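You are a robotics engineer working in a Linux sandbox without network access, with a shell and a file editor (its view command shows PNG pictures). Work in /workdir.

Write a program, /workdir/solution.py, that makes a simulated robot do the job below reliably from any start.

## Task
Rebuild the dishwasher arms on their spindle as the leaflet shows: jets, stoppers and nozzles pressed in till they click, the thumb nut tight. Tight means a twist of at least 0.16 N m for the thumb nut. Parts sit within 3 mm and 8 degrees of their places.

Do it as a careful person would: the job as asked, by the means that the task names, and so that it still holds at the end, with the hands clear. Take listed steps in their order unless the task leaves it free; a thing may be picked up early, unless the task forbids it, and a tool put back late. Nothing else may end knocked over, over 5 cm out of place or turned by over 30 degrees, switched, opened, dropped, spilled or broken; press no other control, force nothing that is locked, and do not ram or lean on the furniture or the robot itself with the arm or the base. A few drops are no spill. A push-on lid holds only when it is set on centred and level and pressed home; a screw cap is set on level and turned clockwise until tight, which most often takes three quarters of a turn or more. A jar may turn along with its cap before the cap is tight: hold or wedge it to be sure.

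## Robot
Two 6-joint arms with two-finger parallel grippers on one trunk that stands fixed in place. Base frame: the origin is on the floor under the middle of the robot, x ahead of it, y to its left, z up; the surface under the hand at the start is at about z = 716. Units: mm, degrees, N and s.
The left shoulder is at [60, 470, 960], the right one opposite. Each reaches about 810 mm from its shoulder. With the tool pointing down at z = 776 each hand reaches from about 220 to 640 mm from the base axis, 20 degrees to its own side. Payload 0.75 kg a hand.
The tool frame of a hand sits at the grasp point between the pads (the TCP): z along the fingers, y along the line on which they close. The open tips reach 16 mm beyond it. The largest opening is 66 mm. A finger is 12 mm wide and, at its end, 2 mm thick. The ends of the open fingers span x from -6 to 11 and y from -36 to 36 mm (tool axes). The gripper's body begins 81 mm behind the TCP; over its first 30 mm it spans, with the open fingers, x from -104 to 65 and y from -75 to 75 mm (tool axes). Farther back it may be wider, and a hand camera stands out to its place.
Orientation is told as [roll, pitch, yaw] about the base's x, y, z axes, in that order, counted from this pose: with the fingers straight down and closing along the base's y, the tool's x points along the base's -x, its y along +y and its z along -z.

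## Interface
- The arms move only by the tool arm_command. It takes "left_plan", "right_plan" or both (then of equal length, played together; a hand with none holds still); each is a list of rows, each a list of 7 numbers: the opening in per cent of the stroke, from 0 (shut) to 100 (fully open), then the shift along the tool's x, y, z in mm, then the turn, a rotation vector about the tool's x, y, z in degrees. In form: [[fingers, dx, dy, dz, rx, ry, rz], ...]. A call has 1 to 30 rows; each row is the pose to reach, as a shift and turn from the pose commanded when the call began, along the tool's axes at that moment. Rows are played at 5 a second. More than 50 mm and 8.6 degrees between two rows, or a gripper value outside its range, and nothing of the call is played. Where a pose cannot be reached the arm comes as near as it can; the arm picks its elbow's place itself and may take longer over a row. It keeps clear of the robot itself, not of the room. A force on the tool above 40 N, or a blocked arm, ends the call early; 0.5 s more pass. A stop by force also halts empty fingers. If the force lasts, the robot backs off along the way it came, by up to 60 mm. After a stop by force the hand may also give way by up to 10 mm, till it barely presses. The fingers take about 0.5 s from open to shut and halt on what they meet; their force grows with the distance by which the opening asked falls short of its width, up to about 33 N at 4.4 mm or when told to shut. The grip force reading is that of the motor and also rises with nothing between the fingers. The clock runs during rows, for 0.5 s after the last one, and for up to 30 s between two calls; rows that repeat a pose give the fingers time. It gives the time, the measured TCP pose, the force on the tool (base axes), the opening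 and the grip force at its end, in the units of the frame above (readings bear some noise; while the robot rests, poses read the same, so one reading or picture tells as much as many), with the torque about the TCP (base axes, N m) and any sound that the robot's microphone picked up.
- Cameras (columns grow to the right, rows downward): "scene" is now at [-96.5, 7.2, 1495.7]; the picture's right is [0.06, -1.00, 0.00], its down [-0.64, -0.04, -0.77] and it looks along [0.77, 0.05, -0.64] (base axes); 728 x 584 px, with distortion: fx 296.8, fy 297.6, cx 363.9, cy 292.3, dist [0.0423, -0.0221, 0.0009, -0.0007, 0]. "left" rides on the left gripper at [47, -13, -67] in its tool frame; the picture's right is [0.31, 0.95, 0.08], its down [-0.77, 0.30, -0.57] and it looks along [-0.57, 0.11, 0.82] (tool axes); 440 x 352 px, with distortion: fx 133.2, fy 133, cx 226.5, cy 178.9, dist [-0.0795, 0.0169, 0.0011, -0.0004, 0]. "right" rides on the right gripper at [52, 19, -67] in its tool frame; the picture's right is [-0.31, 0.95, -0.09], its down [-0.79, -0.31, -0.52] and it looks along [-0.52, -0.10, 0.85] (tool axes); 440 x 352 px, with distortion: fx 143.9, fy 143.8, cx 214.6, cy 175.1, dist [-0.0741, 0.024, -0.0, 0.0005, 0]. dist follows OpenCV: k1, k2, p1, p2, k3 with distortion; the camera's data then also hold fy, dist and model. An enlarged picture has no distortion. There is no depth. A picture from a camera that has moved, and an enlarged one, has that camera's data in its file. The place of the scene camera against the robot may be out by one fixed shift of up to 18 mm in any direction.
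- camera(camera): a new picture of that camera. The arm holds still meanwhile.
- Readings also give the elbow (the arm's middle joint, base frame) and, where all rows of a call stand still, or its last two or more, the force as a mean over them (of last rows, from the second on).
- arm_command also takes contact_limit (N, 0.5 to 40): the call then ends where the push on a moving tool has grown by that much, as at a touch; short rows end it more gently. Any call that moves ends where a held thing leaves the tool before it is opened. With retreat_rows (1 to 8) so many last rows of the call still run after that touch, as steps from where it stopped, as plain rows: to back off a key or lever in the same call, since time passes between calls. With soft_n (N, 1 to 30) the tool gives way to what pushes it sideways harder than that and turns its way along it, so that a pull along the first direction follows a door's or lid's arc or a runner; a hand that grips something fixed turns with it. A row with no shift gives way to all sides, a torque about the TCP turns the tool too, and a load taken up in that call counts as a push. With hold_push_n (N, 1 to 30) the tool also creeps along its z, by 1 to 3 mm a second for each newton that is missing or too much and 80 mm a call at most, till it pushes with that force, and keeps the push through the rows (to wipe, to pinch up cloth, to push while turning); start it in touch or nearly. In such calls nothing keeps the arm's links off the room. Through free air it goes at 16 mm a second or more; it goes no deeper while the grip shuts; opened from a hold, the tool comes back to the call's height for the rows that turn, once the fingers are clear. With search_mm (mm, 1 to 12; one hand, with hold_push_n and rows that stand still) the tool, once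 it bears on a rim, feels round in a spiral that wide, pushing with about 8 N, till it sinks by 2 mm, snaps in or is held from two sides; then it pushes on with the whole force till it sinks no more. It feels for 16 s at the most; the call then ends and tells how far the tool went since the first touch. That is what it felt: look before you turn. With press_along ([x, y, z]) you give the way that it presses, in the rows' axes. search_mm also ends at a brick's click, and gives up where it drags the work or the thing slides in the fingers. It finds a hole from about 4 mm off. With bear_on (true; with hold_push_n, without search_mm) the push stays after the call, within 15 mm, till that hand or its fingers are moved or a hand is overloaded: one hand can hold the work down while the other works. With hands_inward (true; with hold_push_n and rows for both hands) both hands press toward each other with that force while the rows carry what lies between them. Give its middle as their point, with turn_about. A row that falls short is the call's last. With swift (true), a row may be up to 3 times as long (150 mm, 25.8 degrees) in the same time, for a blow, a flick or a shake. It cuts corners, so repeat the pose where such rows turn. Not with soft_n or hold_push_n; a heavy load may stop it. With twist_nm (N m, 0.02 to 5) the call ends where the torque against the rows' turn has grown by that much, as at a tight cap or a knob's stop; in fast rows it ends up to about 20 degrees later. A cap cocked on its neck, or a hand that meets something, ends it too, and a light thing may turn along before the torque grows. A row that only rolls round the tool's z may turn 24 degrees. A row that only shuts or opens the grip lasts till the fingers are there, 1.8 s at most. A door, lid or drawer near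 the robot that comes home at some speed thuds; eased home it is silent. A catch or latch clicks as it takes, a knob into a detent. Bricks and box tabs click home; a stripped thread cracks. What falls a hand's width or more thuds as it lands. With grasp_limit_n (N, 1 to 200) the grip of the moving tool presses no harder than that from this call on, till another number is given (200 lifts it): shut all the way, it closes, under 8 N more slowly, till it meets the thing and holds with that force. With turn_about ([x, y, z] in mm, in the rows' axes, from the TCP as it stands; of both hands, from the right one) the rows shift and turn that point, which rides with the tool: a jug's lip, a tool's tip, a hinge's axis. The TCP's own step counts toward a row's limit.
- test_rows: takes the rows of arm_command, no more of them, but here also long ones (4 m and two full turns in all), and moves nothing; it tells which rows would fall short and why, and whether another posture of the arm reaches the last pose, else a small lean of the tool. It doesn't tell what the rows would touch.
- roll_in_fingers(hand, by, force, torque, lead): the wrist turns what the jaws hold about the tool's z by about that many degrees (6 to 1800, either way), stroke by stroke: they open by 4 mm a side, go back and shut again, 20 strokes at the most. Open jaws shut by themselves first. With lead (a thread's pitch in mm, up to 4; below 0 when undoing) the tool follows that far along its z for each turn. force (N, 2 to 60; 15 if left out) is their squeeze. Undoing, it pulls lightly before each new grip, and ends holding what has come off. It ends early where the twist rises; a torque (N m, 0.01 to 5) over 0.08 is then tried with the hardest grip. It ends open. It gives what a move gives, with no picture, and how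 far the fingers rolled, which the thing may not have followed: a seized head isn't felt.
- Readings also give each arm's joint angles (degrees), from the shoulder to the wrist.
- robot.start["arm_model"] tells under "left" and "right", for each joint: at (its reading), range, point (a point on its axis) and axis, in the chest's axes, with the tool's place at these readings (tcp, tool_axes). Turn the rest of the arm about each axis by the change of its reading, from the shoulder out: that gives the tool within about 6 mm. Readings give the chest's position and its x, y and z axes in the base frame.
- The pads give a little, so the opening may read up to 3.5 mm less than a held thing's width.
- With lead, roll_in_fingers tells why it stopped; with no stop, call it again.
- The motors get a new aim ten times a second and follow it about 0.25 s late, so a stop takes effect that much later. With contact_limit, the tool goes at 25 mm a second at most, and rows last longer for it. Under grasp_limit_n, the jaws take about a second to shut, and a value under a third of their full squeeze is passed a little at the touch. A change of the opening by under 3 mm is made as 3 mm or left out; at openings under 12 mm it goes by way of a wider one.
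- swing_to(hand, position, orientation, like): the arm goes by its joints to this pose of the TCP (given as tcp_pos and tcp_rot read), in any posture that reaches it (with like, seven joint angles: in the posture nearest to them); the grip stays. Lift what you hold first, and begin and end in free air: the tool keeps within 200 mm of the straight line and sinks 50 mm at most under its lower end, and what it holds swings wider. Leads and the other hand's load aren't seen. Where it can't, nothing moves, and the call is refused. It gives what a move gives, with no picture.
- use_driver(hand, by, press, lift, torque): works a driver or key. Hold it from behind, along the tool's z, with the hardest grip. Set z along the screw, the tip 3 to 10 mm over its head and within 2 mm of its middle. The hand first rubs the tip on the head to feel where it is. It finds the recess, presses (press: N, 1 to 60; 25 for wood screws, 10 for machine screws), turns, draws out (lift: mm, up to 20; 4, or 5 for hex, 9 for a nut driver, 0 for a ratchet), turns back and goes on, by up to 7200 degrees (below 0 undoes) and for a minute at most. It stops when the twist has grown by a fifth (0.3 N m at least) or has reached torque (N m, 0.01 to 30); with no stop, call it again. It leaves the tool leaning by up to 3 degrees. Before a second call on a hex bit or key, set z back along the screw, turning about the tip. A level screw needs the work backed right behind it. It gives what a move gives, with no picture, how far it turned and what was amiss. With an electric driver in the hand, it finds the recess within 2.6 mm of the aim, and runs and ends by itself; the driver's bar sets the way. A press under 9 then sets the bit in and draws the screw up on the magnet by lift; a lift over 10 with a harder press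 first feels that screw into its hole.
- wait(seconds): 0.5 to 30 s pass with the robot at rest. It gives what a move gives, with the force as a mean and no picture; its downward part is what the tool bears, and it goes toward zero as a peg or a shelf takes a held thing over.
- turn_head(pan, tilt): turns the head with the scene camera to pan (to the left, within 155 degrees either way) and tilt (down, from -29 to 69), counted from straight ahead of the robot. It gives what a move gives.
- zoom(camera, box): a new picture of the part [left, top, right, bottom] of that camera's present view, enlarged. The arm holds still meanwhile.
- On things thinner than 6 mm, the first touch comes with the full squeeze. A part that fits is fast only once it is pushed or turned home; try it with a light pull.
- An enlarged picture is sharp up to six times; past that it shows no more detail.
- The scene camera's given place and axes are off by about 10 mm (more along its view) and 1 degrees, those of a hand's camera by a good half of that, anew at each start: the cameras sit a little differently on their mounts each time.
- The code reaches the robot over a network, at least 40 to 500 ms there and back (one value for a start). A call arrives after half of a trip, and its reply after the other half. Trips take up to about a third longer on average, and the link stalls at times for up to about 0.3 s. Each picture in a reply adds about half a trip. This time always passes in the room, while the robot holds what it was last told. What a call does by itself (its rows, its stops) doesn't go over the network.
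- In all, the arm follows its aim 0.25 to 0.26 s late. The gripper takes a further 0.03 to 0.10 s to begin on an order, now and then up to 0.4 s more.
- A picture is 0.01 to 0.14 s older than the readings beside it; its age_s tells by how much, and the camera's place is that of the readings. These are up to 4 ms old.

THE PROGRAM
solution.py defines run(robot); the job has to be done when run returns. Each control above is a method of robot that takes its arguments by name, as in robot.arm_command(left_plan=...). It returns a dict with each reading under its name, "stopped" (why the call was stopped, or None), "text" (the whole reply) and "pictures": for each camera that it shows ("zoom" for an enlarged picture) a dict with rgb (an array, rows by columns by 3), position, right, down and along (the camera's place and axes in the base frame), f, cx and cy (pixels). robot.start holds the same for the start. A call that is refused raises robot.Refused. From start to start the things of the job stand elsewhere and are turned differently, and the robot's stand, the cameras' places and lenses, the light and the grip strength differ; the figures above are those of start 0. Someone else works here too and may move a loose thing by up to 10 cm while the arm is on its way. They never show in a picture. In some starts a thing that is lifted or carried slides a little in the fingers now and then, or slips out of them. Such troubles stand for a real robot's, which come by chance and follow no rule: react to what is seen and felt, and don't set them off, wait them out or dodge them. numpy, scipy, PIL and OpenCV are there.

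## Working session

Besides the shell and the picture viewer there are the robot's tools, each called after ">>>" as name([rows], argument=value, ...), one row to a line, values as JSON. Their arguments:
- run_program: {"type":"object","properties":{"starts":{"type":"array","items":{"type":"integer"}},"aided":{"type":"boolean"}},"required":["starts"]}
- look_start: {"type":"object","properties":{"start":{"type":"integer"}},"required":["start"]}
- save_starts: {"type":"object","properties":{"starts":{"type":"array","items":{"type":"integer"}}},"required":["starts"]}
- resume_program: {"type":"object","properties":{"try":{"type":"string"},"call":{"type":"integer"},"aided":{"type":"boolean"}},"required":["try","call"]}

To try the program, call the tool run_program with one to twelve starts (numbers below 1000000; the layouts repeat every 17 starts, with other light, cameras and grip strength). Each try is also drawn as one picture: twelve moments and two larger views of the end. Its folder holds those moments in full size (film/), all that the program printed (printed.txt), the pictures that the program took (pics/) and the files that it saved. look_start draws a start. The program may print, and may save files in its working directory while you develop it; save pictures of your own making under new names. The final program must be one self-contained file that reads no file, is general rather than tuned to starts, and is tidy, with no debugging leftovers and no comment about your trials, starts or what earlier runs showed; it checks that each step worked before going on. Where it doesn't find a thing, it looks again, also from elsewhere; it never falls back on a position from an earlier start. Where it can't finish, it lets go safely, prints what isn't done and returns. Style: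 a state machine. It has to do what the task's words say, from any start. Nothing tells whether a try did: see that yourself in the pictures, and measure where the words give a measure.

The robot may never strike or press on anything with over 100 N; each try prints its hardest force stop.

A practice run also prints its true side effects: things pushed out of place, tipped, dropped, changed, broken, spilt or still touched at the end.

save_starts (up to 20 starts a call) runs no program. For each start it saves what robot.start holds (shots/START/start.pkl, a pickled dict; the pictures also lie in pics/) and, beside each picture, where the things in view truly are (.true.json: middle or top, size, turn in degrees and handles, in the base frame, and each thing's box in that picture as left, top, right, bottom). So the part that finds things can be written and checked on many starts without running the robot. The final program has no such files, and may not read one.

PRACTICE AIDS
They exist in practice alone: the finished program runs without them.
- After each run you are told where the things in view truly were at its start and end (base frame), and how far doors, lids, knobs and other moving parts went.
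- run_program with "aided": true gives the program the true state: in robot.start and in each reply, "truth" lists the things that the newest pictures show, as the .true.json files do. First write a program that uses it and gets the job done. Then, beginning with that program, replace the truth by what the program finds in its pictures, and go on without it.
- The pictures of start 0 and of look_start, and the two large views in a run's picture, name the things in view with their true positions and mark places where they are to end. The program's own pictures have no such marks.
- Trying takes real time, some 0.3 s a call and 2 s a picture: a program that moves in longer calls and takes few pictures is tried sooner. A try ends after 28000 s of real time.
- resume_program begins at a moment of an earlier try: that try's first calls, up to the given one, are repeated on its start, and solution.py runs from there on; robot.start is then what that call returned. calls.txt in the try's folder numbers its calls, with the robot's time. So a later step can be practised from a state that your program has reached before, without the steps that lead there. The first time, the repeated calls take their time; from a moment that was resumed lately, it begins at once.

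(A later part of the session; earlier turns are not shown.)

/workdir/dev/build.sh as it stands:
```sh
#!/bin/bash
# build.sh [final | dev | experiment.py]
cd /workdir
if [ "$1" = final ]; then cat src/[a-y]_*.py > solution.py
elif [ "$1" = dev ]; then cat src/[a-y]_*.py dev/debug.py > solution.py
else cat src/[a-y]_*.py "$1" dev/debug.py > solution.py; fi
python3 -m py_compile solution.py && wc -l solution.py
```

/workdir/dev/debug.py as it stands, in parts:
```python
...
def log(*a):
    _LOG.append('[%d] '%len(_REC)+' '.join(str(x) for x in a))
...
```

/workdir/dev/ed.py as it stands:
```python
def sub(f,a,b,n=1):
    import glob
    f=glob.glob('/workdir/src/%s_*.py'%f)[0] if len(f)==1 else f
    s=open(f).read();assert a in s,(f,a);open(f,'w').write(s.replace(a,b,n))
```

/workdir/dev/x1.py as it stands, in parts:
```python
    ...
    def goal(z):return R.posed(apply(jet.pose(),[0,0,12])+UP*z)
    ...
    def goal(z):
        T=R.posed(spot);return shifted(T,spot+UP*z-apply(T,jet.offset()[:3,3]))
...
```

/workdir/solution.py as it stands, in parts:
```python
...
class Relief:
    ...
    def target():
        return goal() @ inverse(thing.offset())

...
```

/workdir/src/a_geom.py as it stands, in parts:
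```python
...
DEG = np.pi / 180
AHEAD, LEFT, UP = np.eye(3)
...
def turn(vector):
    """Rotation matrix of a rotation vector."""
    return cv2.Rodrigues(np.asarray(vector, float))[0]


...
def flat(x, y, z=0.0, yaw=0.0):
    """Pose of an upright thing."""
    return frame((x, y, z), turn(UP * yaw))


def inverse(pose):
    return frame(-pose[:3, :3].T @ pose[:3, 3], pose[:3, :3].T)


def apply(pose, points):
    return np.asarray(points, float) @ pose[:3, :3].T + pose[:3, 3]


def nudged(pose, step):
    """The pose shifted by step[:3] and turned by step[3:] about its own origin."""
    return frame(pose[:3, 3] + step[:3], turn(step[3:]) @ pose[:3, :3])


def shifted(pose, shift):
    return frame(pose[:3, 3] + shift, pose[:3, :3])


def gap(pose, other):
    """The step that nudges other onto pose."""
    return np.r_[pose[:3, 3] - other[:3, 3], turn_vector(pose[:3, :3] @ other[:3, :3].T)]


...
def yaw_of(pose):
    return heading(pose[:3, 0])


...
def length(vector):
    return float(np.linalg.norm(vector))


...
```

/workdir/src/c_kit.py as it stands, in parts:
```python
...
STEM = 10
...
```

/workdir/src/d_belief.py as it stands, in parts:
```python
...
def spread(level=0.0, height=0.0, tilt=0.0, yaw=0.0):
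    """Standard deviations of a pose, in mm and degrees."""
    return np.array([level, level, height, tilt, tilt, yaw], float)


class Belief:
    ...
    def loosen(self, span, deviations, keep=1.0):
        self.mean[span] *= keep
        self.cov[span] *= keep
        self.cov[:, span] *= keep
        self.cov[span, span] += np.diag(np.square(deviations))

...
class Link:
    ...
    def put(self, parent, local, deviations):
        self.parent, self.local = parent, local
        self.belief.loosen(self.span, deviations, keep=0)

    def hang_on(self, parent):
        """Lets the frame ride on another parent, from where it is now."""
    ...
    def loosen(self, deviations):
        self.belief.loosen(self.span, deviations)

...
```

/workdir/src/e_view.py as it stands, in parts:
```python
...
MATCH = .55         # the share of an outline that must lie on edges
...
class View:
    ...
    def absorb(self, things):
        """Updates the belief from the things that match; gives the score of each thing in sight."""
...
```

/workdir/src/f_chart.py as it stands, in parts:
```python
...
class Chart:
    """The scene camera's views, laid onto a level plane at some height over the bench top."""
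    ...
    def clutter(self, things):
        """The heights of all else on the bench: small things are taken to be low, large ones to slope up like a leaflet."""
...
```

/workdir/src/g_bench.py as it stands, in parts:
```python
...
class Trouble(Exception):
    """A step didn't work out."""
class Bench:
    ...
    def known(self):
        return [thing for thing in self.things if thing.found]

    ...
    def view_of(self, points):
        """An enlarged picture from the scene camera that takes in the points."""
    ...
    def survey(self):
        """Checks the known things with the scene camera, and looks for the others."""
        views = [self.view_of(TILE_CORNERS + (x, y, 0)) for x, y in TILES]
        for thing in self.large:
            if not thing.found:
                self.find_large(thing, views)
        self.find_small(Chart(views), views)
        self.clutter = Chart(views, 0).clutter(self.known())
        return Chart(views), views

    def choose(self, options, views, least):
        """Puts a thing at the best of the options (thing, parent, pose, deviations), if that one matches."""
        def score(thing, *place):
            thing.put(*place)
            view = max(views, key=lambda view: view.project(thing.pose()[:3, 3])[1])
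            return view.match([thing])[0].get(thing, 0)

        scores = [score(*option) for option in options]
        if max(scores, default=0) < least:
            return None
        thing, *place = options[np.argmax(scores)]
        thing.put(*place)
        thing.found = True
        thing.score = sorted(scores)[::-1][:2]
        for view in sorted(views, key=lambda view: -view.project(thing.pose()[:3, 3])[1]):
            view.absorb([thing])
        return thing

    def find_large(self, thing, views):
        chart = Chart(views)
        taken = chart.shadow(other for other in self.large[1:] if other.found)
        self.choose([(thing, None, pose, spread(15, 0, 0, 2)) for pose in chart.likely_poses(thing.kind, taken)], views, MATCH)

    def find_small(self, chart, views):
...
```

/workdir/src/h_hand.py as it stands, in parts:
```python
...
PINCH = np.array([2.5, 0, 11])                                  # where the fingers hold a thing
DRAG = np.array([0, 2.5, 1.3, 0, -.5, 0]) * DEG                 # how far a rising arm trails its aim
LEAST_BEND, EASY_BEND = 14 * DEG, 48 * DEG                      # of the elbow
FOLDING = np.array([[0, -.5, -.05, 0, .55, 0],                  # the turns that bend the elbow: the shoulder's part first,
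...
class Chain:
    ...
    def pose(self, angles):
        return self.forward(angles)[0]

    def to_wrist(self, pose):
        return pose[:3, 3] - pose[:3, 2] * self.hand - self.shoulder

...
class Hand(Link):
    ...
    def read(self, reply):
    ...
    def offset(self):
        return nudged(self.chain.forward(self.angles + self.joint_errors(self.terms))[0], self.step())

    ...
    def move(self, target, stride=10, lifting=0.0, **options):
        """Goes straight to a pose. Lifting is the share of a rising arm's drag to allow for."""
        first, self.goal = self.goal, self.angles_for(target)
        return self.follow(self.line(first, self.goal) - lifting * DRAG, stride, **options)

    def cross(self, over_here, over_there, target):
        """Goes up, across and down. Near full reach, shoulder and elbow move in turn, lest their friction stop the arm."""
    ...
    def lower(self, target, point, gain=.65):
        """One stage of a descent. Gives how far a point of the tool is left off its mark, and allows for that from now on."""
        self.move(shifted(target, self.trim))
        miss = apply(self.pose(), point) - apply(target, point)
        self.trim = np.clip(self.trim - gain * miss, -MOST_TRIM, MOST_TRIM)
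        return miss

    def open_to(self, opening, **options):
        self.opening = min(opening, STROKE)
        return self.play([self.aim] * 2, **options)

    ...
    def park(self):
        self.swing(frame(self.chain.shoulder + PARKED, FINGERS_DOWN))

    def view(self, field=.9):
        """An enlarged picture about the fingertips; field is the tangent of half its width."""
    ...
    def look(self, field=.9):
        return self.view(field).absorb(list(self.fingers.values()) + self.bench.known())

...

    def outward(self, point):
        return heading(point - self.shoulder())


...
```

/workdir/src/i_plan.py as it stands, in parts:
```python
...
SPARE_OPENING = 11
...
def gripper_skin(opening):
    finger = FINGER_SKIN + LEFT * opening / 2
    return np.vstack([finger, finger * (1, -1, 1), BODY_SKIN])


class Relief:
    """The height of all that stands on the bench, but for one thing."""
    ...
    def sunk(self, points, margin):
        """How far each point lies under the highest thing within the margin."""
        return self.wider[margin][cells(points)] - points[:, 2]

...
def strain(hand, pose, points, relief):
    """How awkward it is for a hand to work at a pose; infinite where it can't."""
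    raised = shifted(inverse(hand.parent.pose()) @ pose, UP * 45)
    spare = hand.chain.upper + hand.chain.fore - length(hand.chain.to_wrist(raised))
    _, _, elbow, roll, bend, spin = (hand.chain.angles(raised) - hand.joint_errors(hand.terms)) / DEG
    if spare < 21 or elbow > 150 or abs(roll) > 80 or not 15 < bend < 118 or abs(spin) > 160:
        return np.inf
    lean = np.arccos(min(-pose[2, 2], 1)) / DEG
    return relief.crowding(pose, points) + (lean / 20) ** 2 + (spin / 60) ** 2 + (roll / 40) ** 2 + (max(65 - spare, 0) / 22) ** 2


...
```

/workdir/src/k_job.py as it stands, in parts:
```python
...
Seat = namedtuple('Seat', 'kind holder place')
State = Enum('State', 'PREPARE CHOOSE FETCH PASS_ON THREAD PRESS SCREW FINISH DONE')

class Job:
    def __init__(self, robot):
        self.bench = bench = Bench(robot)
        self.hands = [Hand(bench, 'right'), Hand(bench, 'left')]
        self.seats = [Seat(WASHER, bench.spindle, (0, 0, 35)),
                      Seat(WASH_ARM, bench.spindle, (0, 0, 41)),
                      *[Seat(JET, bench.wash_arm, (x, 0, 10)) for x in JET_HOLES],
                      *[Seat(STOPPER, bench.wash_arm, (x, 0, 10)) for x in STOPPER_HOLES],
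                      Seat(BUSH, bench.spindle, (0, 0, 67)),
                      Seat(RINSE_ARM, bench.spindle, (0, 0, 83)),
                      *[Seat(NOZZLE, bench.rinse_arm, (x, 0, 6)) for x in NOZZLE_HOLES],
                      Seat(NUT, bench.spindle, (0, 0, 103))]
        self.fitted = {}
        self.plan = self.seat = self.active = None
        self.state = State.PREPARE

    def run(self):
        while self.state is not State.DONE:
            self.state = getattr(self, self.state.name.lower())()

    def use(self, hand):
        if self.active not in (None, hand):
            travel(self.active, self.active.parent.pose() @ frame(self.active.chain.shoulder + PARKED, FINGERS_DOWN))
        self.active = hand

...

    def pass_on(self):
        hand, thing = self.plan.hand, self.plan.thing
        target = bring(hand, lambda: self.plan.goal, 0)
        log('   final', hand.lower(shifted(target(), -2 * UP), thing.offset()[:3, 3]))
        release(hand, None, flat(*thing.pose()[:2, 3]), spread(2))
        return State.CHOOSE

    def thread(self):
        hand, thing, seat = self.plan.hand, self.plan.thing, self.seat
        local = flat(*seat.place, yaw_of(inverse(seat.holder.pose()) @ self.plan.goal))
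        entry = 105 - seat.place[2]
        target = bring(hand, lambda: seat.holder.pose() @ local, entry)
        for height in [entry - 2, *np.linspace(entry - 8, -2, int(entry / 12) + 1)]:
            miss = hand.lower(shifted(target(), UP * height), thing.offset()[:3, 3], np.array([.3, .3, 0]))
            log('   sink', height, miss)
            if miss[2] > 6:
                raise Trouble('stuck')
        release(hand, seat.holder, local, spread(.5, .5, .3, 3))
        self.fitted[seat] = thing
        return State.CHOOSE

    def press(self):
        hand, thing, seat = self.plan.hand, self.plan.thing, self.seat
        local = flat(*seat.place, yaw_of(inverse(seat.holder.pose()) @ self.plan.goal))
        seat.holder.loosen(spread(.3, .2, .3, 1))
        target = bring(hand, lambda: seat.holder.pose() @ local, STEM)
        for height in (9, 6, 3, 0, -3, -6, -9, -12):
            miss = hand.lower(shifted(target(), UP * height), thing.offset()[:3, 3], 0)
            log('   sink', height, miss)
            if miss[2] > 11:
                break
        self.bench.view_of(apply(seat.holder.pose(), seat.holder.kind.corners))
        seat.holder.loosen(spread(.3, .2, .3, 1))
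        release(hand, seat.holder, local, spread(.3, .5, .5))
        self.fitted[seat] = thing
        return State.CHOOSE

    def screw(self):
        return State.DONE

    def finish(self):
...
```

>>> run_program(starts=[0,1], aided=true)

```text
start 0: the program ran to its end; ended at 110 s after 82 calls; force stops 0; side effects: arm washer is still touched; picture: runs/016_start0/film.png
truly, at the start (base frame, mm): thrust washer middle [644.0, 125.0, 719.0], turned -57.0 degrees; wash arm middle [578.0, -95.0, 729.0], turned -99.0 degrees; spacer bush middle [511.0, 129.0, 724.0], turned -75.0 degrees; rinse arm middle [655.0, -119.0, 726.0], turned -96.0 degrees; wash jet middle [449.0, -437.0, 733.0], turned -52.0 degrees; wash jet middle [468.0, -397.0, 733.0], turned 75.0 degrees; wash jet middle [409.0, -418.0, 733.0], turned 62.0 degrees; wash jet middle [432.0, 196.0, 733.0], turned -122.0 degrees; wash jet middle [459.0, 139.0, 733.0], turned -38.0 degrees; wash jet middle [474.0, 181.0, 733.0], turned -157.0 degrees; clean-out stopper middle [375.0, 170.0, 733.0], turned 126.0 degrees; clean-out stopper middle [389.0, 211.0, 733.0], turned -65.0 degrees; rinse nozzle middle [368.0, -398.0, 733.0], turned 20.0 degrees; rinse nozzle middle [387.0, -359.0, 733.0], turned -50.0 degrees; rinse nozzle middle [417.0, 155.0, 733.0], turned -90.0 degrees; rinse nozzle middle [427.0, -378.0, 733.0], turned -61.0 degrees
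truly, at the end (base frame, mm): thrust washer middle [497.0, -121.0, 809.0], turned 132.0 degrees; wash arm middle [578.0, -95.0, 729.0], turned -99.0 degrees; spacer bush middle [511.0, 129.0, 724.0], turned -75.0 degrees; rinse arm middle [655.0, -119.0, 726.0], turned -96.0 degrees; wash jet middle [449.0, -437.0, 733.0], turned -52.0 degrees; wash jet middle [468.0, -397.0, 733.0], turned 75.0 degrees; wash jet middle [409.0, -418.0, 733.0], turned 62.0 degrees; wash jet middle [432.0, 196.0, 733.0], turned -122.0 degrees; wash jet middle [459.0, 139.0, 733.0], turned -38.0 degrees; wash jet middle [474.0, 181.0, 733.0], turned -157.0 degrees; clean-out stopper middle [375.0, 170.0, 733.0], turned 126.0 degrees; clean-out stopper middle [389.0, 211.0, 733.0], turned -65.0 degrees; rinse nozzle middle [368.0, -398.0, 733.0], turned 20.0 degrees; rinse nozzle middle [387.0, -359.0, 733.0], turned -50.0 degrees; rinse nozzle middle [417.0, 155.0, 733.0], turned -90.0 degrees; rinse nozzle middle [427.0, -378.0, 733.0], turned -61.0 degrees
state = getattr(self, self.state.name.lower())()
                 ~~~~~~~~~~~~~~~~~~~~~~~~~~~~~~~~~~~~~~^^
  File "solution.py", line 1321, in f
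    return g(self)
  File "solution.py", line 1243, in thread
    raise Trouble('stuck')
<run_path>.Trouble: stuck

start 1: the program ran to its end; ended at 60 s after 35 calls; force stops 0; side effects: none; picture: runs/016_start1/film.png
truly, at the start (base frame, mm): thrust washer middle [511.0, 231.0, 723.0], turned -70.0 degrees; wash arm middle [538.0, -88.0, 733.0], turned -73.0 degrees; spacer bush middle [569.0, 195.0, 728.0], turned -101.0 degrees; rinse arm middle [612.0, -88.0, 730.0], turned -84.0 degrees; wash jet middle [317.0, 130.0, 737.0], turned -48.0 degrees; wash jet middle [336.0, -385.0, 737.0], turned 130.0 degrees; wash jet middle [346.0, 164.0, 737.0], turned -126.0 degrees; wash jet middle [352.0, -426.0, 737.0], turned -171.0 degrees; wash jet middle [375.0, 198.0, 737.0], turned 43.0 degrees; wash jet middle [409.0, 170.0, 737.0], turned -74.0 degrees; clean-out stopper middle [419.0, -352.0, 737.0], turned -22.0 degrees; clean-out stopper middle [435.0, -392.0, 737.0], turned 76.0 degrees; rinse nozzle middle [351.0, 101.0, 737.0], turned 58.0 degrees; rinse nozzle middle [380.0, 136.0, 737.0], turned 24.0 degrees; rinse nozzle middle [377.0, -368.0, 737.0], turned -78.0 degrees; rinse nozzle middle [394.0, -409.0, 737.0], turned -51.0 degrees
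truly, at the end (base frame, mm): thrust washer middle [470.0, 271.0, 723.0], turned -70.0 degrees; wash arm middle [538.0, -88.0, 733.0], turned -73.0 degrees; spacer bush middle [569.0, 195.0, 728.0], turned -101.0 degrees; rinse arm middle [612.0, -88.0, 730.0], turned -84.0 degrees; wash jet middle [317.0, 130.0, 737.0], turned -48.0 degrees; wash jet middle [336.0, -385.0, 737.0], turned 130.0 degrees; wash jet middle [346.0, 164.0, 737.0], turned -126.0 degrees; wash jet middle [352.0, -426.0, 737.0], turned -171.0 degrees; wash jet middle [375.0, 198.0, 737.0], turned 43.0 degrees; wash jet middle [409.0, 170.0, 737.0], turned -74.0 degrees; clean-out stopper middle [419.0, -352.0, 737.0], turned -22.0 degrees; clean-out stopper middle [435.0, -392.0, 737.0], turned 76.0 degrees; rinse nozzle middle [351.0, 101.0, 737.0], turned 58.0 degrees; rinse nozzle middle [380.0, 136.0, 737.0], turned 24.0 degrees; rinse nozzle middle [377.0, -368.0, 737.0], turned -78.0 degrees; rinse nozzle middle [394.0, -409.0, 737.0], turned -51.0 degrees
n.hand, self.plan.thing, self.plan.grip)
    ~~~~^^^^^^^^^^^^^^^^^^^^^^^^^^^^^^^^^^^^^^^^^^^^^^^^^
  File "solution.py", line 1122, in pick
    raise Trouble(f'the fingers missed the {thing.kind.name}')
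<run_path>.Trouble: the fingers missed the thrust washer
```

```bash
cd /workdir && dev/lg 016_start0 52 82 'see' | grep -v 'stage [12]'; dev/lg 016_start1 23 35 | grep -v ' l '
```

```text
[53] l 4 [68 -29 8 -40] -> [308.4 -12.5 762.6] F [4 -4 -9] w 44.5 
[53] STATE choose 73.9
[53] PLAN thrust washer (0 0 35) 1.9890068241120662 right
[53] lean 4.999999999999992
[53] STATE fetch 73.9
[54] l 20 [68 158 -169 -345] -> [314.0 342.1 976.7] F [4 -3 -7] w 44.5 
[55] l 9 [68 76 96 -64] -> [310.8 476.8 1031.6] F [1 -1 6] w 44.5 
[56] r 20 [68 -5 316 105] -> [313.5 -171.7 896.6] F [-8 -10 0] w 45.0 
[57] r 13 [68 -151 54 135] -> [304.7 -3.0 772.4] F [2 4 5] w 45.0 
[59] r 2 [68 -2 -3 13] -> [303.4 -2.8 755.0] F [-8 -17 4] w 45.0 
[61] r 1 [68 1 -2 7] -> [303.2 -1.2 747.6] F [-10 -16 5] w 45.0 
[63] r 1 [68 4 1 7] -> [306.9 -0.0 743.6] F [1 5 5] w 45.0 
[63] stage 9 miss [1.13 5.05 3.09] after look [1.13 5.05 3.09]
[64] r 1 [68 4 3 7] -> [306.6 -4.0 736.2] F [1 6 5] w 45.0 
[64] stage 3 miss [0.66 2.66 1.63] after look [0.66 2.66 1.63]
[65] r 1 [68 2 1 3] -> [306.4 -6.7 732.8] F [2 6 4] w 45.0 
[65] final [0.44 0.51 0.48]
[66] r 2 [0 0 0 0] -> [306.5 -6.7 732.6] F [3 8 6] w 32.4 
[67] held [3.04 -0.13 17.26] [-0.08 0.01 -1.]
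[68] r 4 [0 -9 -13 -54] -> [308.6 -5.9 762.5] F [-1 -4 -9] w 32.4 
[68] STATE thread 96.6
[69] r 20 [0 172 -97 -133] -> [478.9 -100.1 911.3] F [-12 -10 0] w 32.4 
[70] r 6 [0 -10 -9 39] -> [500.3 -97.3 880.1] F [-1 0 4] w 32.4 
[72] r 2 [0 7 -5 17] -> [498.2 -104.9 858.9] F [8 8 4] w 32.4 
[74] r 1 [0 2 -4 5] -> [500.1 -109.2 853.7] F [9 8 3] w 32.4 
[76] r 1 [0 3 -1 8] -> [498.7 -113.1 843.2] F [11 10 3] w 32.4 
[77] stage 9 miss [-0.58 -0.73 -2.83] after look [-0.91 -0.92 -3.17]
[78] r 1 [0 1 0 4] -> [498.8 -113.5 840.1] F [9 8 3] w 32.4 
[79] stage 3 miss [-0.1 0.06 -0.13] after look [-0.4 -0.08 -0.39]
[79] held [3.28 -0.03 16.69] [-0.07 0. -1.]
[80] r 1 [0 1 0 5] -> [499.3 -114.6 837.1] F [8 8 3] w 32.4 
[80] sink 68 [0.56 -0.47 1.96]
[81] r 1 [0 1 1 6] -> [499.6 -114.2 834.8] F [5 6 6] w 32.4 
[81] sink 62.0 [1.01 0.01 5.62]
[82] r 2 [0 2 1 12] -> [499.3 -114.5 823.7] F [4 5 5] w 32.2 
[82] sink 49.2 [0.79 -0.22 7.13]
[82] TROUBLE stuck
[82] Traceback (most recent call last):
[23] see cam [-0.1 -0. 0. -0. 0. -0.]
[23] see tray:98 jet:100 jet:100 jet:95 jet:94 nozz:91 nozz:93 cam [0.5 -1.6 -0.5 -0.1 -0.3 -0.]
[25] see cam [-0. 0.1 -0. -0. -0. 0.]
[25] see spin:85 tray:99 jet:84 jet:99 jet:95 jet:100 nozz:100 nozz:100 cam [0.4 0.1 0.4 0.2 0.1 -0.]
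[25] STATE choose None
[25] PLAN thrust washer (0 0 35) 14.14012336051735 left
[25] RELAY 0.8337663940902745 left
[25] lean 4.999999999999992
[25] STATE fetch None
[27] see thru:87 spac:100 thum:97 cam [0.3 -2.2 1.4 0.1 0.3 0.4]
[29] see thru:94 spac:100 thum:92 cam [-0. -0.3 -0.1 0.1 0.2 0.]
[29] stage 28 miss [1.23 1.21 1.43] after look [1.23 1.08 0.78]
[31] see thru:93 spac:100 thum:97 cam [0.2 0.3 0.1 -0. 0.1 0.]
[31] stage 17 miss [0.46 -1.11 0.62] after look [0.65 -0.97 0.81]
[32] stage 9 miss [-0.54 0. -0.64] after look [-0.54 0. -0.64]
[33] stage 3 miss [-0.7 0.39 -0.26] after look [-0.7 0.39 -0.26]
[34] final [-0.5 0.61 -0.89]
[35] TROUBLE the fingers missed the thrust washer
[35] Traceback (most recent call last):
```

```bash
cd /workdir && cat > src/j_moves.py <<'EOF'
# ---------------------------------------------------------------- handling things

HEADROOM = 20
HOVER, *STAGES = 58, 42, 28, 17, 9, 3
TOUCH = 5           # N


def travel(hand, target):
    """Goes to a pose, over all that stands in the way."""
    relief, points, start = Relief(hand.bench, hand.held), gripper_skin(hand.width), hand.pose()
    if hand.held:
        corners = hand.held.kind.corners
        points = np.vstack([points, *apply(hand.held.offset(), np.linspace(corners * (0, 1, 1), corners, 12))])
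    path = [nudged(start, gap(target, start) * share) for share in np.linspace(0, 1, 30)]
    height = HEADROOM + max(pose[2, 3] + relief.sunk(apply(pose, points), 14).max() for pose in path)
    hand.cross(*(shifted(pose, UP * max(height - pose[2, 3], 5)) for pose in (start, target)), target)


def slanting(hand, pose, height):
    """A pose on the way down to this one. The way slants, so that no joint has to turn back against its friction."""
    aside = .1 * height ** 1.26
    outward = aside * min(hand.spare_reach(pose) / 60, 1)
    return shifted(pose, turn(UP * hand.outward(pose[:3, 3])) @ (outward, .8 * aside, height))


def approach(hand, target, point, watch):
    """Brings a point of the tool to just over its place at the pose that target() gives, and watches on the way."""
    travel(hand, slanting(hand, target(), HOVER))
    for height in STAGES:
        miss = hand.lower(slanting(hand, target(), height), point, .9 if height == STAGES[0] else np.array([.5, .5, .35]))
        watch()
        log('   stage', height, 'miss', miss.round(1), 'after look', (apply(hand.pose(), point) - apply(slanting(hand, target(), height), point)).round(1))


def sink(hand, target, point, heights, push):
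    """Goes straight down by these heights over a pose, till it pushes so hard. Gives the height that is left."""
    free = hand.force[2]
    for height in heights:
        left = height + hand.lower(shifted(target, UP * height), point, np.array([.3, .3, 0]))[2]
        log('   sink', height, (apply(hand.pose(), point) - apply(target, point)).round(1), hand.force[2] - free)
        if hand.force[2] - free > push:
            break
    return left


def rise(hand, height):
    hand.move(shifted(hand.pose(), UP * height), 15, lifting=1)


def sight(hand, thing):
    """Makes sure that a thing is where it was, or close by."""
    if hand.look().get(thing, 0) < MATCH:
        raise Trouble(f'the {thing.kind.name} is not where it was')


def pick(hand, thing, grip):
    hold = inverse(thing.pose()) @ grip
    hand.opening = thing.kind.width + SPARE_OPENING
    entry = apply(thing.pose(), thing.kind.corners)[:, 2].max() - apply(grip, PINCH)[2]
    (thing.parent or thing).loosen(spread(3, 0, 0, 1.5))
    approach(hand, lambda: shifted(thing.pose() @ hold, UP * entry), PINCH, lambda: sight(hand, thing))
    log('   final', hand.lower(thing.pose() @ hold, PINCH))
    hand.open_to(0)
    if not -4.5 < hand.width - thing.kind.width < 1.5:
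        raise Trouble(f'the fingers missed the {thing.kind.name}')
    (thing.parent or thing).loosen(spread(1, 0, 0, 1))
    hand.look()
    thing.hang_on(hand)
    thing.loosen(spread(.2, .2, .5, .5))
    log('   held', thing.offset()[:3, 3], thing.offset()[:3, 2])
    hand.held = thing
    rise(hand, 30)


def bring(hand, goal, entry):
    """Carries the held thing to just over the place where it first meets its seat, so high over the goal."""
    thing = hand.held
    approach(hand, lambda: shifted(goal(), UP * entry) @ inverse(thing.offset()), thing.offset()[:3, 3], lambda: sight(hand, thing))
    log('   held', thing.offset()[:3, 3], thing.offset()[:3, 2])
    return goal() @ inverse(thing.offset()), thing.offset()[:3, 3]


def release(hand, parent, local, deviations):
    thing = hand.held
    hand.move(hand.pose(), lifting=.35)
    hand.open_to(thing.kind.width + SPARE_OPENING)
    hand.held = None
    thing.put(parent, local, deviations)
    hand.look()
    rise(hand, 30)


EOF
cd dev; python3 - <<'EOF'
from ed import sub
sub('h','14 * DEG, 48','22 * DEG, 48')
sub('h','''    def outward(self''','''    def spare_reach(self, pose):
        return self.chain.upper + self.chain.fore - length(self.chain.to_wrist(inverse(self.parent.pose()) @ pose))

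    def outward(self''')
sub('i','spare = hand.chain.upper + hand.chain.fore - length(hand.chain.to_wrist(raised))','spare = hand.spare_reach(shifted(pose, UP * 45))')
s=open('/workdir/src/k_job.py').read()
a=s.index('    def pass_on');b=s.index('    def screw')
s=s[:a]+'''    def pass_on(self):
        hand, thing = self.plan.hand, self.plan.thing
        sink(hand, *bring(hand, lambda: self.plan.goal, 0), (-1, -4, -7), 3)
        release(hand, None, flat(*thing.pose()[:2, 3]), spread(2))
        return State.CHOOSE

    def thread(self):
        hand, thing, seat = self.plan.hand, self.plan.thing, self.seat
        local = flat(*seat.place, yaw_of(inverse(seat.holder.pose()) @ self.plan.goal))
        entry = 105 - seat.place[2]
        heights = [entry - 2, *np.linspace(entry - 8, 0, int(entry / 10) + 1), -3, -6]
        if sink(hand, *bring(hand, lambda: seat.holder.pose() @ local, entry), heights, 7) > 3:
            raise Trouble('stuck')
        release(hand, seat.holder, local, spread(.5, .5, .3, 3))
        self.fitted[seat] = thing
        return State.CHOOSE

    def press(self):
        hand, thing, seat = self.plan.hand, self.plan.thing, self.seat
        local = flat(*seat.place, yaw_of(inverse(seat.holder.pose()) @ self.plan.goal))
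        seat.holder.loosen(spread(.3, .2, .3, 1))
        sink(hand, *bring(hand, lambda: seat.holder.pose() @ local, STEM), np.arange(9, -22, -3), 26)
        self.bench.view_of(apply(seat.holder.pose(), seat.holder.kind.corners))
        seat.holder.loosen(spread(.3, .2, .3, 1))
        release(hand, seat.holder, local, spread(.3, .5, .5))
        self.fitted[seat] = thing
        return State.CHOOSE

    def recover(self):
        hand = self.active
        if hand.held:
            return State.DONE
        hand.open_to(self.plan.thing.kind.width + SPARE_OPENING)
        rise(hand, 30)
        self.use(None)
        hand.park()
        self.bench.survey()
        return State.CHOOSE

'''+s[b:]
s=s.replace('SCREW FINISH','SCREW RECOVER FINISH').replace('''            self.state = getattr(self, self.state.name.lower())()
''','''            try:
                self.state = getattr(self, self.state.name.lower())()
            except Trouble:
                self.troubles += 1
                self.state = State.RECOVER if self.troubles < 4 else State.DONE
''').replace('''        self.fitted = {}
''','''        self.fitted, self.troubles = {}, 0
''')
open('/workdir/src/k_job.py','w').write(s)
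sub('g','''        for thing in self.large:
            if not thing.found:
                self.find_large(thing, views)
        self.find_small(Chart(views), views)
        self.clutter = Chart(views, 0).clutter(self.known())
        return Chart(views), views
''','''        self.verify(views)
        for thing in self.large:
            if not thing.found:
                self.find_large(thing, views)
        self.find_small(Chart(views), views)
        self.clutter = Chart(views, 0).clutter(self.known())

    def verify(self, views):
        """Forgets the loose things that no longer show at their places."""
        loose = [thing for thing in self.known() if not self.is_mounted(thing)]
        for thing in loose:
            if not thing.parent:
                thing.loosen(spread(2, 0, 0, 1.5))
        scores = [view.absorb(self.known()) for view in views]
        for thing in loose:
            thing.found = max(seen.get(thing, 0) for seen in scores) >= MATCH and (thing.parent or thing).found

    def is_mounted(self, thing):
        return thing is self.spindle or isinstance(thing.parent, Thing) and self.is_mounted(thing.parent)
''')
sub('g','''        thing.score = sorted(scores)[::-1][:2]
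''','')
EOF
cd ..; dev/build.sh dev
```

```text
1361 solution.py
```

>>> run_program(starts=[0,1,9], aided=true)

```text
start 0: the program ran to its end; ended at 141 s after 118 calls; force stops 1, the hardest at 40 N; side effects: arm wash is still touched; picture: runs/017_start0/film.png
truly, at the start (base frame, mm): thrust washer middle [644.0, 125.0, 719.0], turned -57.0 degrees; wash arm middle [578.0, -95.0, 729.0], turned -99.0 degrees; spacer bush middle [511.0, 129.0, 724.0], turned -75.0 degrees; rinse arm middle [655.0, -119.0, 726.0], turned -96.0 degrees; wash jet middle [449.0, -437.0, 733.0], turned -52.0 degrees; wash jet middle [468.0, -397.0, 733.0], turned 75.0 degrees; wash jet middle [409.0, -418.0, 733.0], turned 62.0 degrees; wash jet middle [432.0, 196.0, 733.0], turned -122.0 degrees; wash jet middle [459.0, 139.0, 733.0], turned -38.0 degrees; wash jet middle [474.0, 181.0, 733.0], turned -157.0 degrees; clean-out stopper middle [375.0, 170.0, 733.0], turned 126.0 degrees; clean-out stopper middle [389.0, 211.0, 733.0], turned -65.0 degrees; rinse nozzle middle [368.0, -398.0, 733.0], turned 20.0 degrees; rinse nozzle middle [387.0, -359.0, 733.0], turned -50.0 degrees; rinse nozzle middle [417.0, 155.0, 733.0], turned -90.0 degrees; rinse nozzle middle [427.0, -378.0, 733.0], turned -61.0 degrees
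truly, at the end (base frame, mm): thrust washer middle [496.0, -121.0, 754.0], turned -120.0 degrees; wash arm middle [572.0, -98.0, 736.0], turned -99.0 degrees; spacer bush middle [511.0, 129.0, 724.0], turned -75.0 degrees; rinse arm middle [655.0, -119.0, 726.0], turned -96.0 degrees; wash jet middle [449.0, -437.0, 733.0], turned -52.0 degrees; wash jet middle [468.0, -397.0, 733.0], turned 75.0 degrees; wash jet middle [409.0, -418.0, 733.0], turned 62.0 degrees; wash jet middle [432.0, 196.0, 733.0], turned -122.0 degrees; wash jet middle [459.0, 139.0, 733.0], turned -38.0 degrees; wash jet middle [474.0, 181.0, 733.0], turned -157.0 degrees; clean-out stopper middle [375.0, 170.0, 733.0], turned 126.0 degrees; clean-out stopper middle [389.0, 211.0, 733.0], turned -65.0 degrees; rinse nozzle middle [368.0, -398.0, 733.0], turned 20.0 degrees; rinse nozzle middle [387.0, -359.0, 733.0], turned -50.0 degrees; rinse nozzle middle [417.0, 155.0, 733.0], turned -90.0 degrees; rinse nozzle middle [427.0, -378.0, 733.0], turned -61.0 degrees

start 1: the program ran to its end; ended at 209 s after 182 calls; force stops 0; side effects: none; picture: runs/017_start1/film.png
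truly, at the start (base frame, mm): thrust washer middle [511.0, 231.0, 723.0], turned -70.0 degrees; wash arm middle [538.0, -88.0, 733.0], turned -73.0 degrees; spacer bush middle [569.0, 195.0, 728.0], turned -101.0 degrees; rinse arm middle [612.0, -88.0, 730.0], turned -84.0 degrees; wash jet middle [317.0, 130.0, 737.0], turned -48.0 degrees; wash jet middle [336.0, -385.0, 737.0], turned 130.0 degrees; wash jet middle [346.0, 164.0, 737.0], turned -126.0 degrees; wash jet middle [352.0, -426.0, 737.0], turned -171.0 degrees; wash jet middle [375.0, 198.0, 737.0], turned 43.0 degrees; wash jet middle [409.0, 170.0, 737.0], turned -74.0 degrees; clean-out stopper middle [419.0, -352.0, 737.0], turned -22.0 degrees; clean-out stopper middle [435.0, -392.0, 737.0], turned 76.0 degrees; rinse nozzle middle [351.0, 101.0, 737.0], turned 58.0 degrees; rinse nozzle middle [380.0, 136.0, 737.0], turned 24.0 degrees; rinse nozzle middle [377.0, -368.0, 737.0], turned -78.0 degrees; rinse nozzle middle [394.0, -409.0, 737.0], turned -51.0 degrees
truly, at the end (base frame, mm): thrust washer middle [468.0, -95.0, 758.0], turned -129.0 degrees; wash arm middle [468.0, -94.0, 774.0], turned -99.0 degrees; spacer bush middle [569.0, 195.0, 728.0], turned -101.0 degrees; rinse arm middle [615.0, -88.0, 730.0], turned -82.0 degrees; wash jet middle [317.0, 130.0, 737.0], turned -48.0 degrees; wash jet middle [506.0, -178.0, 738.0], turned 113.0 degrees; wash jet middle [346.0, 164.0, 737.0], turned -126.0 degrees; wash jet middle [512.0, -222.0, 737.0], turned 173.0 degrees; wash jet middle [375.0, 198.0, 737.0], turned 43.0 degrees; wash jet middle [409.0, 170.0, 737.0], turned -74.0 degrees; clean-out stopper middle [613.0, -153.0, 749.0], turned -40.0 degrees; clean-out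 stopper middle [680.0, -208.0, 740.0], turned 158.0 degrees; rinse nozzle middle [351.0, 101.0, 737.0], turned 58.0 degrees; rinse nozzle middle [380.0, 136.0, 737.0], turned 24.0 degrees; rinse nozzle middle [560.0, -179.0, 746.0], turned -106.0 degrees; rinse nozzle middle [560.0, -213.0, 748.0], turned -143.0 degrees
lution.py", line 1344, in f
    return g(self)
  File "solution.py", line 1238, in choose
    log('  lean', np.arccos(-self.plan.grip[2, 2].clip(-1, 1)) / DEG)
                             ~~~~~~~~~~~~~~^^^^^^
TypeError: 'NoneType' object is not subscriptable

start 9: the program ran to its end; ended at 221 s after 216 calls; force stops 0; side effects: arm nozzle1 on the floor; arm plug1 is still touched; picture: runs/017_start9/film.png
truly, at the start (base frame, mm): thrust washer middle [572.0, 31.0, 720.0], turned -99.0 degrees; wash arm middle [476.0, -194.0, 730.0], turned -103.0 degrees; spacer bush middle [508.0, -506.0, 725.0], turned -67.0 degrees; rinse arm middle [543.0, -221.0, 727.0], turned -97.0 degrees; wash jet middle [371.0, -504.0, 735.0], turned -48.0 degrees; wash jet middle [311.0, 66.0, 734.0], turned 91.0 degrees; wash jet middle [374.0, 75.0, 734.0], turned 36.0 degrees; wash jet middle [337.0, -533.0, 734.0], turned 29.0 degrees; wash jet middle [410.0, 49.0, 734.0], turned -1.0 degrees; wash jet middle [384.0, 13.0, 734.0], turned -85.0 degrees; clean-out stopper middle [377.0, -441.0, 734.0], turned -55.0 degrees; clean-out stopper middle [405.0, -474.0, 734.0], turned 82.0 degrees; rinse nozzle middle [309.0, -500.0, 734.0], turned -146.0 degrees; rinse nozzle middle [348.0, 40.0, 734.0], turned 58.0 degrees; rinse nozzle middle [343.0, -470.0, 734.0], turned -15.0 degrees; rinse nozzle middle [337.0, 102.0, 734.0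], turned 69.0 degrees
truly, at the end (base frame, mm): thrust washer middle [406.0, -186.0, 755.0], turned -101.0 degrees; wash arm middle [405.0, -186.0, 771.0], turned -81.0 degrees; spacer bush middle [508.0, -506.0, 725.0], turned -67.0 degrees; rinse arm middle [543.0, -221.0, 727.0], turned -97.0 degrees; wash jet middle [383.0, -285.0, 740.0], turned 24.0 degrees; wash jet middle [304.0, 68.0, 734.0], turned 90.0 degrees; wash jet middle [366.0, 76.0, 734.0], turned 35.0 degrees; wash jet middle [390.0, -330.0, 737.0], turned 83.0 degrees; wash jet middle [402.0, 49.0, 734.0], turned -2.0 degrees; wash jet middle [375.0, 14.0, 734.0], turned -85.0 degrees; clean-out stopper middle [36.0, 116.0, 151.0], turned -134.0 degrees; clean-out stopper middle [303.0, -222.0, 729.0], turned 40.0 degrees; rinse nozzle middle [340.0, 41.0, 734.0], turned 58.0 degrees; rinse nozzle middle [257.0, -266.0, 725.0], turned 73.0 degrees; rinse nozzle middle [331.0, 103.0, 734.0], turned 68.0 degrees; thumb nut middle [550.0, 139.0, 726.0], turned -92.0 degrees
lution.py", line 1344, in f
    return g(self)
  File "solution.py", line 1238, in choose
    log('  lean', np.arccos(-self.plan.grip[2, 2].clip(-1, 1)) / DEG)
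                             ~~~~~~~~~~~~~~^^^^^^
TypeError: 'NoneType' object is not subscriptable
```

View /workdir/runs/017_start1/film.png

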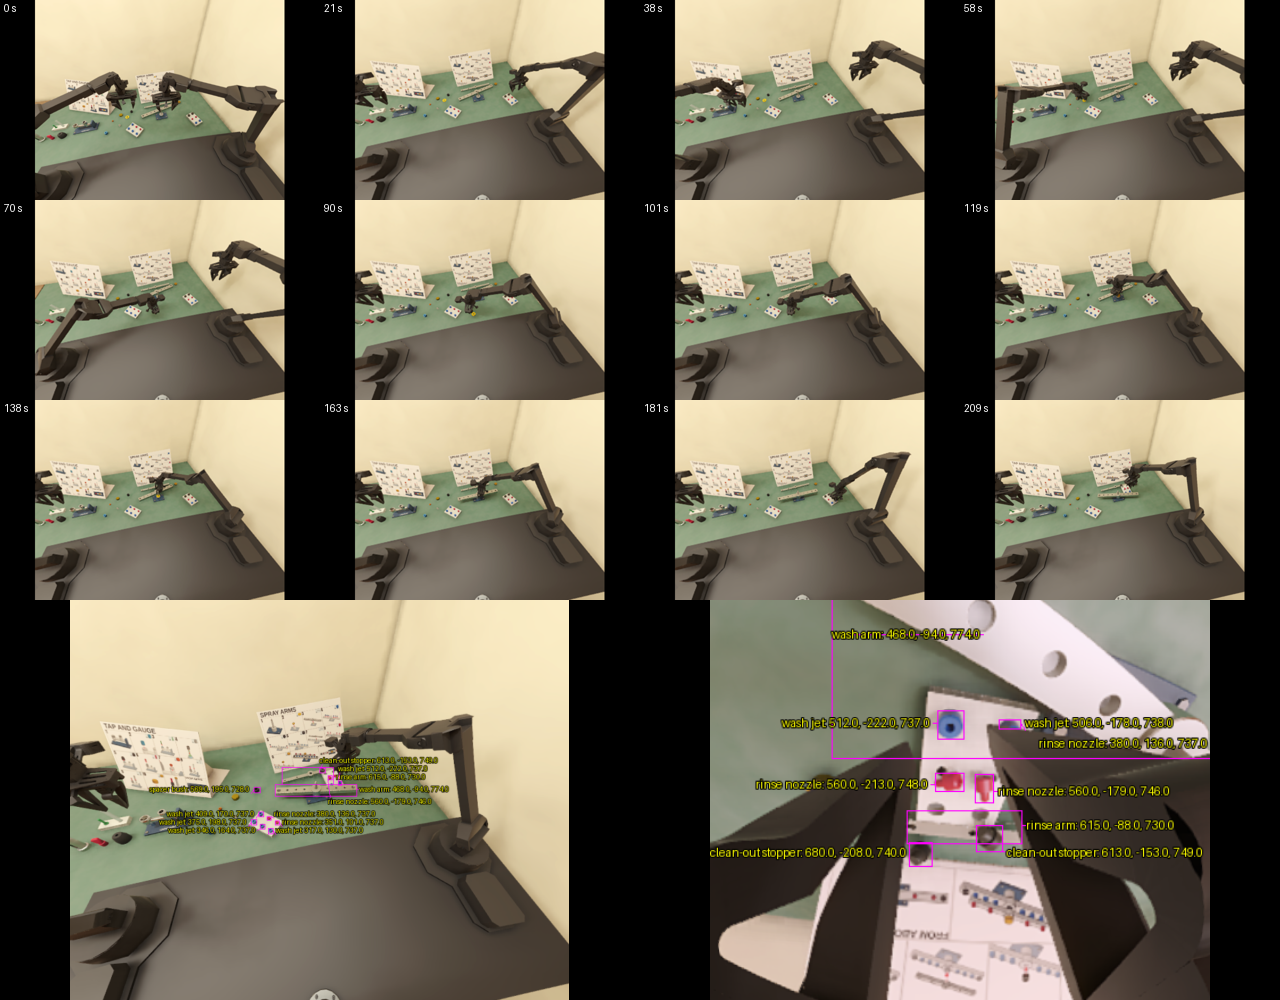

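```bash
cd /workdir && grep -n 'STATE\|TROUBLE\|PLAN' runs/017_start1/log.txt | cut -d: -f2 | tail -14 | tr '\n' ';'; echo; dev/lg 017_start1 146 176 'stage [124]'
```

```text
[57] STATE choose 81.2;[57] PLAN thrust washer (0, 0, 35) 0.9212414875434368 right;[57] STATE fetch 81.2;[73] STATE thread 100.6;[99] STATE choose 125.4;[99] PLAN wash arm (0, 0, 41) 10.081701573781649 right;[99] STATE fetch 125.4;[115] STATE thread 143.3;[140] STATE choose 166.9;[140] PLAN jet (135, 0, 10) 0.018165567815370008 right;[140] STATE fetch 166.9;[155] STATE press 182.9;[182] STATE choose 208.8;[182] PLAN jet (95, 0, 10) inf None;
[146] r 2 [44 3 -2 11] -> [359.8 -420.0 776.0] F [4 1 7] w 29.0 
[147] see tray:100 jet:78 jet:85 stop:100 nozz:97 cam [0.1 0. 0.1 0. 0.1 -0.]
[148] r 1 [44 3 -1 8] -> [357.3 -422.0 768.1] F [4 1 6] w 29.0 
[149] see tray:100 jet:79 jet:86 stop:100 nozz:96 cam [0. -0.1 0. 0. 0.1 0.]
[149] stage 9 miss [0.2 0.1 0.2] after look [0. 0. 0.2]
[150] r 1 [44 1 0 6] -> [356.4 -423.0 762.1] F [4 1 6] w 29.0 
[151] see tray:100 jet:69 jet:86 stop:100 nozz:95 cam [-0. 0.1 0.1 -0. 0. 0.]
[151] stage 3 miss [0.2 -0. 0.2] after look [0.2 -0.3 0.]
[152] r 1 [44 0 0 9] -> [355.4 -423.7 753.0] F [4 1 6] w 29.0 
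[152] final [-0.52 -0.47 -0.]
[153] r 2 [0 0 0 0] -> [355.4 -423.9 752.6] F [1 1 5] w 16.1 
[154] see tray:100 jet:73 jet:89 stop:100 nozz:94 cam [0.1 0.1 -0. -0. 0.1 -0.]
[154] held [2.14 -0.06 27.1] [0.01 0. -1.]
[155] r 4 [0 -15 -3 -48] -> [360.7 -424.1 787.8] F [-2 0 -12] w 16.1 
[155] STATE press 182.9
[156] r 10 [0 -179 167 -63] -> [486.2 -211.6 861.3] F [-4 -3 3] w 16.1 
[157] r 2 [0 3 -4 13] -> [485.2 -213.1 849.4] F [2 3 4] w 16.1 
[158] see spin:40 wash:60 rins:43 thum:100 jet:97 cam [0.2 0.3 -0.6 -0. -0. 0.1]
[159] r 2 [0 5 -5 13] -> [484.5 -221.1 836.6] F [3 3 5] w 16.1 
[160] see spin:33 wash:56 rins:34 jet:92 cam [-0.1 0. -0.1 -0.1 -0. -0.]
[161] r 2 [0 3 -1 11] -> [481.8 -222.6 825.5] F [3 3 5] w 16.1 
[162] see spin:33 wash:63 rins:44 jet:90 cam [-0.2 0.1 -0.1 -0. 0. 0.]
[163] r 1 [0 2 -2 8] -> [481.3 -226.4 816.6] F [3 2 3] w 16.1 
[164] see spin:33 wash:68 rins:36 jet:92 cam [0.3 0.1 0.1 -0. 0. 0.]
[164] stage 9 miss [-0.3 -0.5 -0.5] after look [-0.2 -0.6 -0.3]
[165] r 1 [0 1 0 6] -> [481.7 -226.5 814.2] F [3 2 6] w 16.1 
[166] see spin:32 wash:67 rins:35 jet:95 cam [-0.3 -0. 0.2 -0.1 -0. -0.]
[166] stage 3 miss [1.1 1. 3.3] after look [1. 0.7 3.6]
[166] held [2.15 0.14 27.05] [0.01 -0. -1.]
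[167] r 1 [0 1 0 6] -> [482.2 -226.6 810.3] F [3 3 8] w 16.1 
[167] sink 9 [1.6 1.3 12.8] 1.5999999999999996
[168] r 1 [0 1 0 3] -> [482.4 -226.7 808.8] F [4 3 11] w 16.1 
[168] sink 6 [1.9 1.3 11.3] 4.9
[169] r 1 [0 1 0 3] -> [482.8 -226.8 808.0] F [6 3 13] w 16.1 
[169] sink 3 [2.4 1.2 10.5] 6.800000000000001
[170] r 1 [0 1 0 3] -> [483.6 -227.1 807.5] F [10 5 17] w 16.1 
[170] sink 0 [3.4 1. 10.] 10.8
[171] r 1 [0 1 0 3] -> [484.3 -226.9 807.4] F [11 5 18] w 16.1 
[171] sink -3 [4.2 1.3 9.9] 12.5
[172] r 1 [0 1 0 3] -> [484.6 -226.9 807.2] F [12 5 20] w 16.1 
[172] sink -6 [4.8 1.4 9.7] 14.100000000000001
[173] r 1 [0 1 1 3] -> [484.8 -227.0 806.9] F [12 5 23] w 16.4 
[173] sink -9 [5.2 1.3 9.4] 17.0
[174] r 1 [0 1 1 3] -> [484.9 -227.4 806.6] F [13 6 25] w 16.4 
[174] sink -12 [5.5 0.9 9.1] 19.3
[175] r 1 [0 2 1 3] -> [485.1 -227.4 806.4] F [14 6 27] w 16.4 
[175] sink -15 [5.8 1. 8.9] 21.1
[176] r 1 [0 2 1 3] -> [485.1 -227.4 806.3] F [14 4 29] w 16.4 
[176] sink -18 [6. 1. 8.8] 23.3
```

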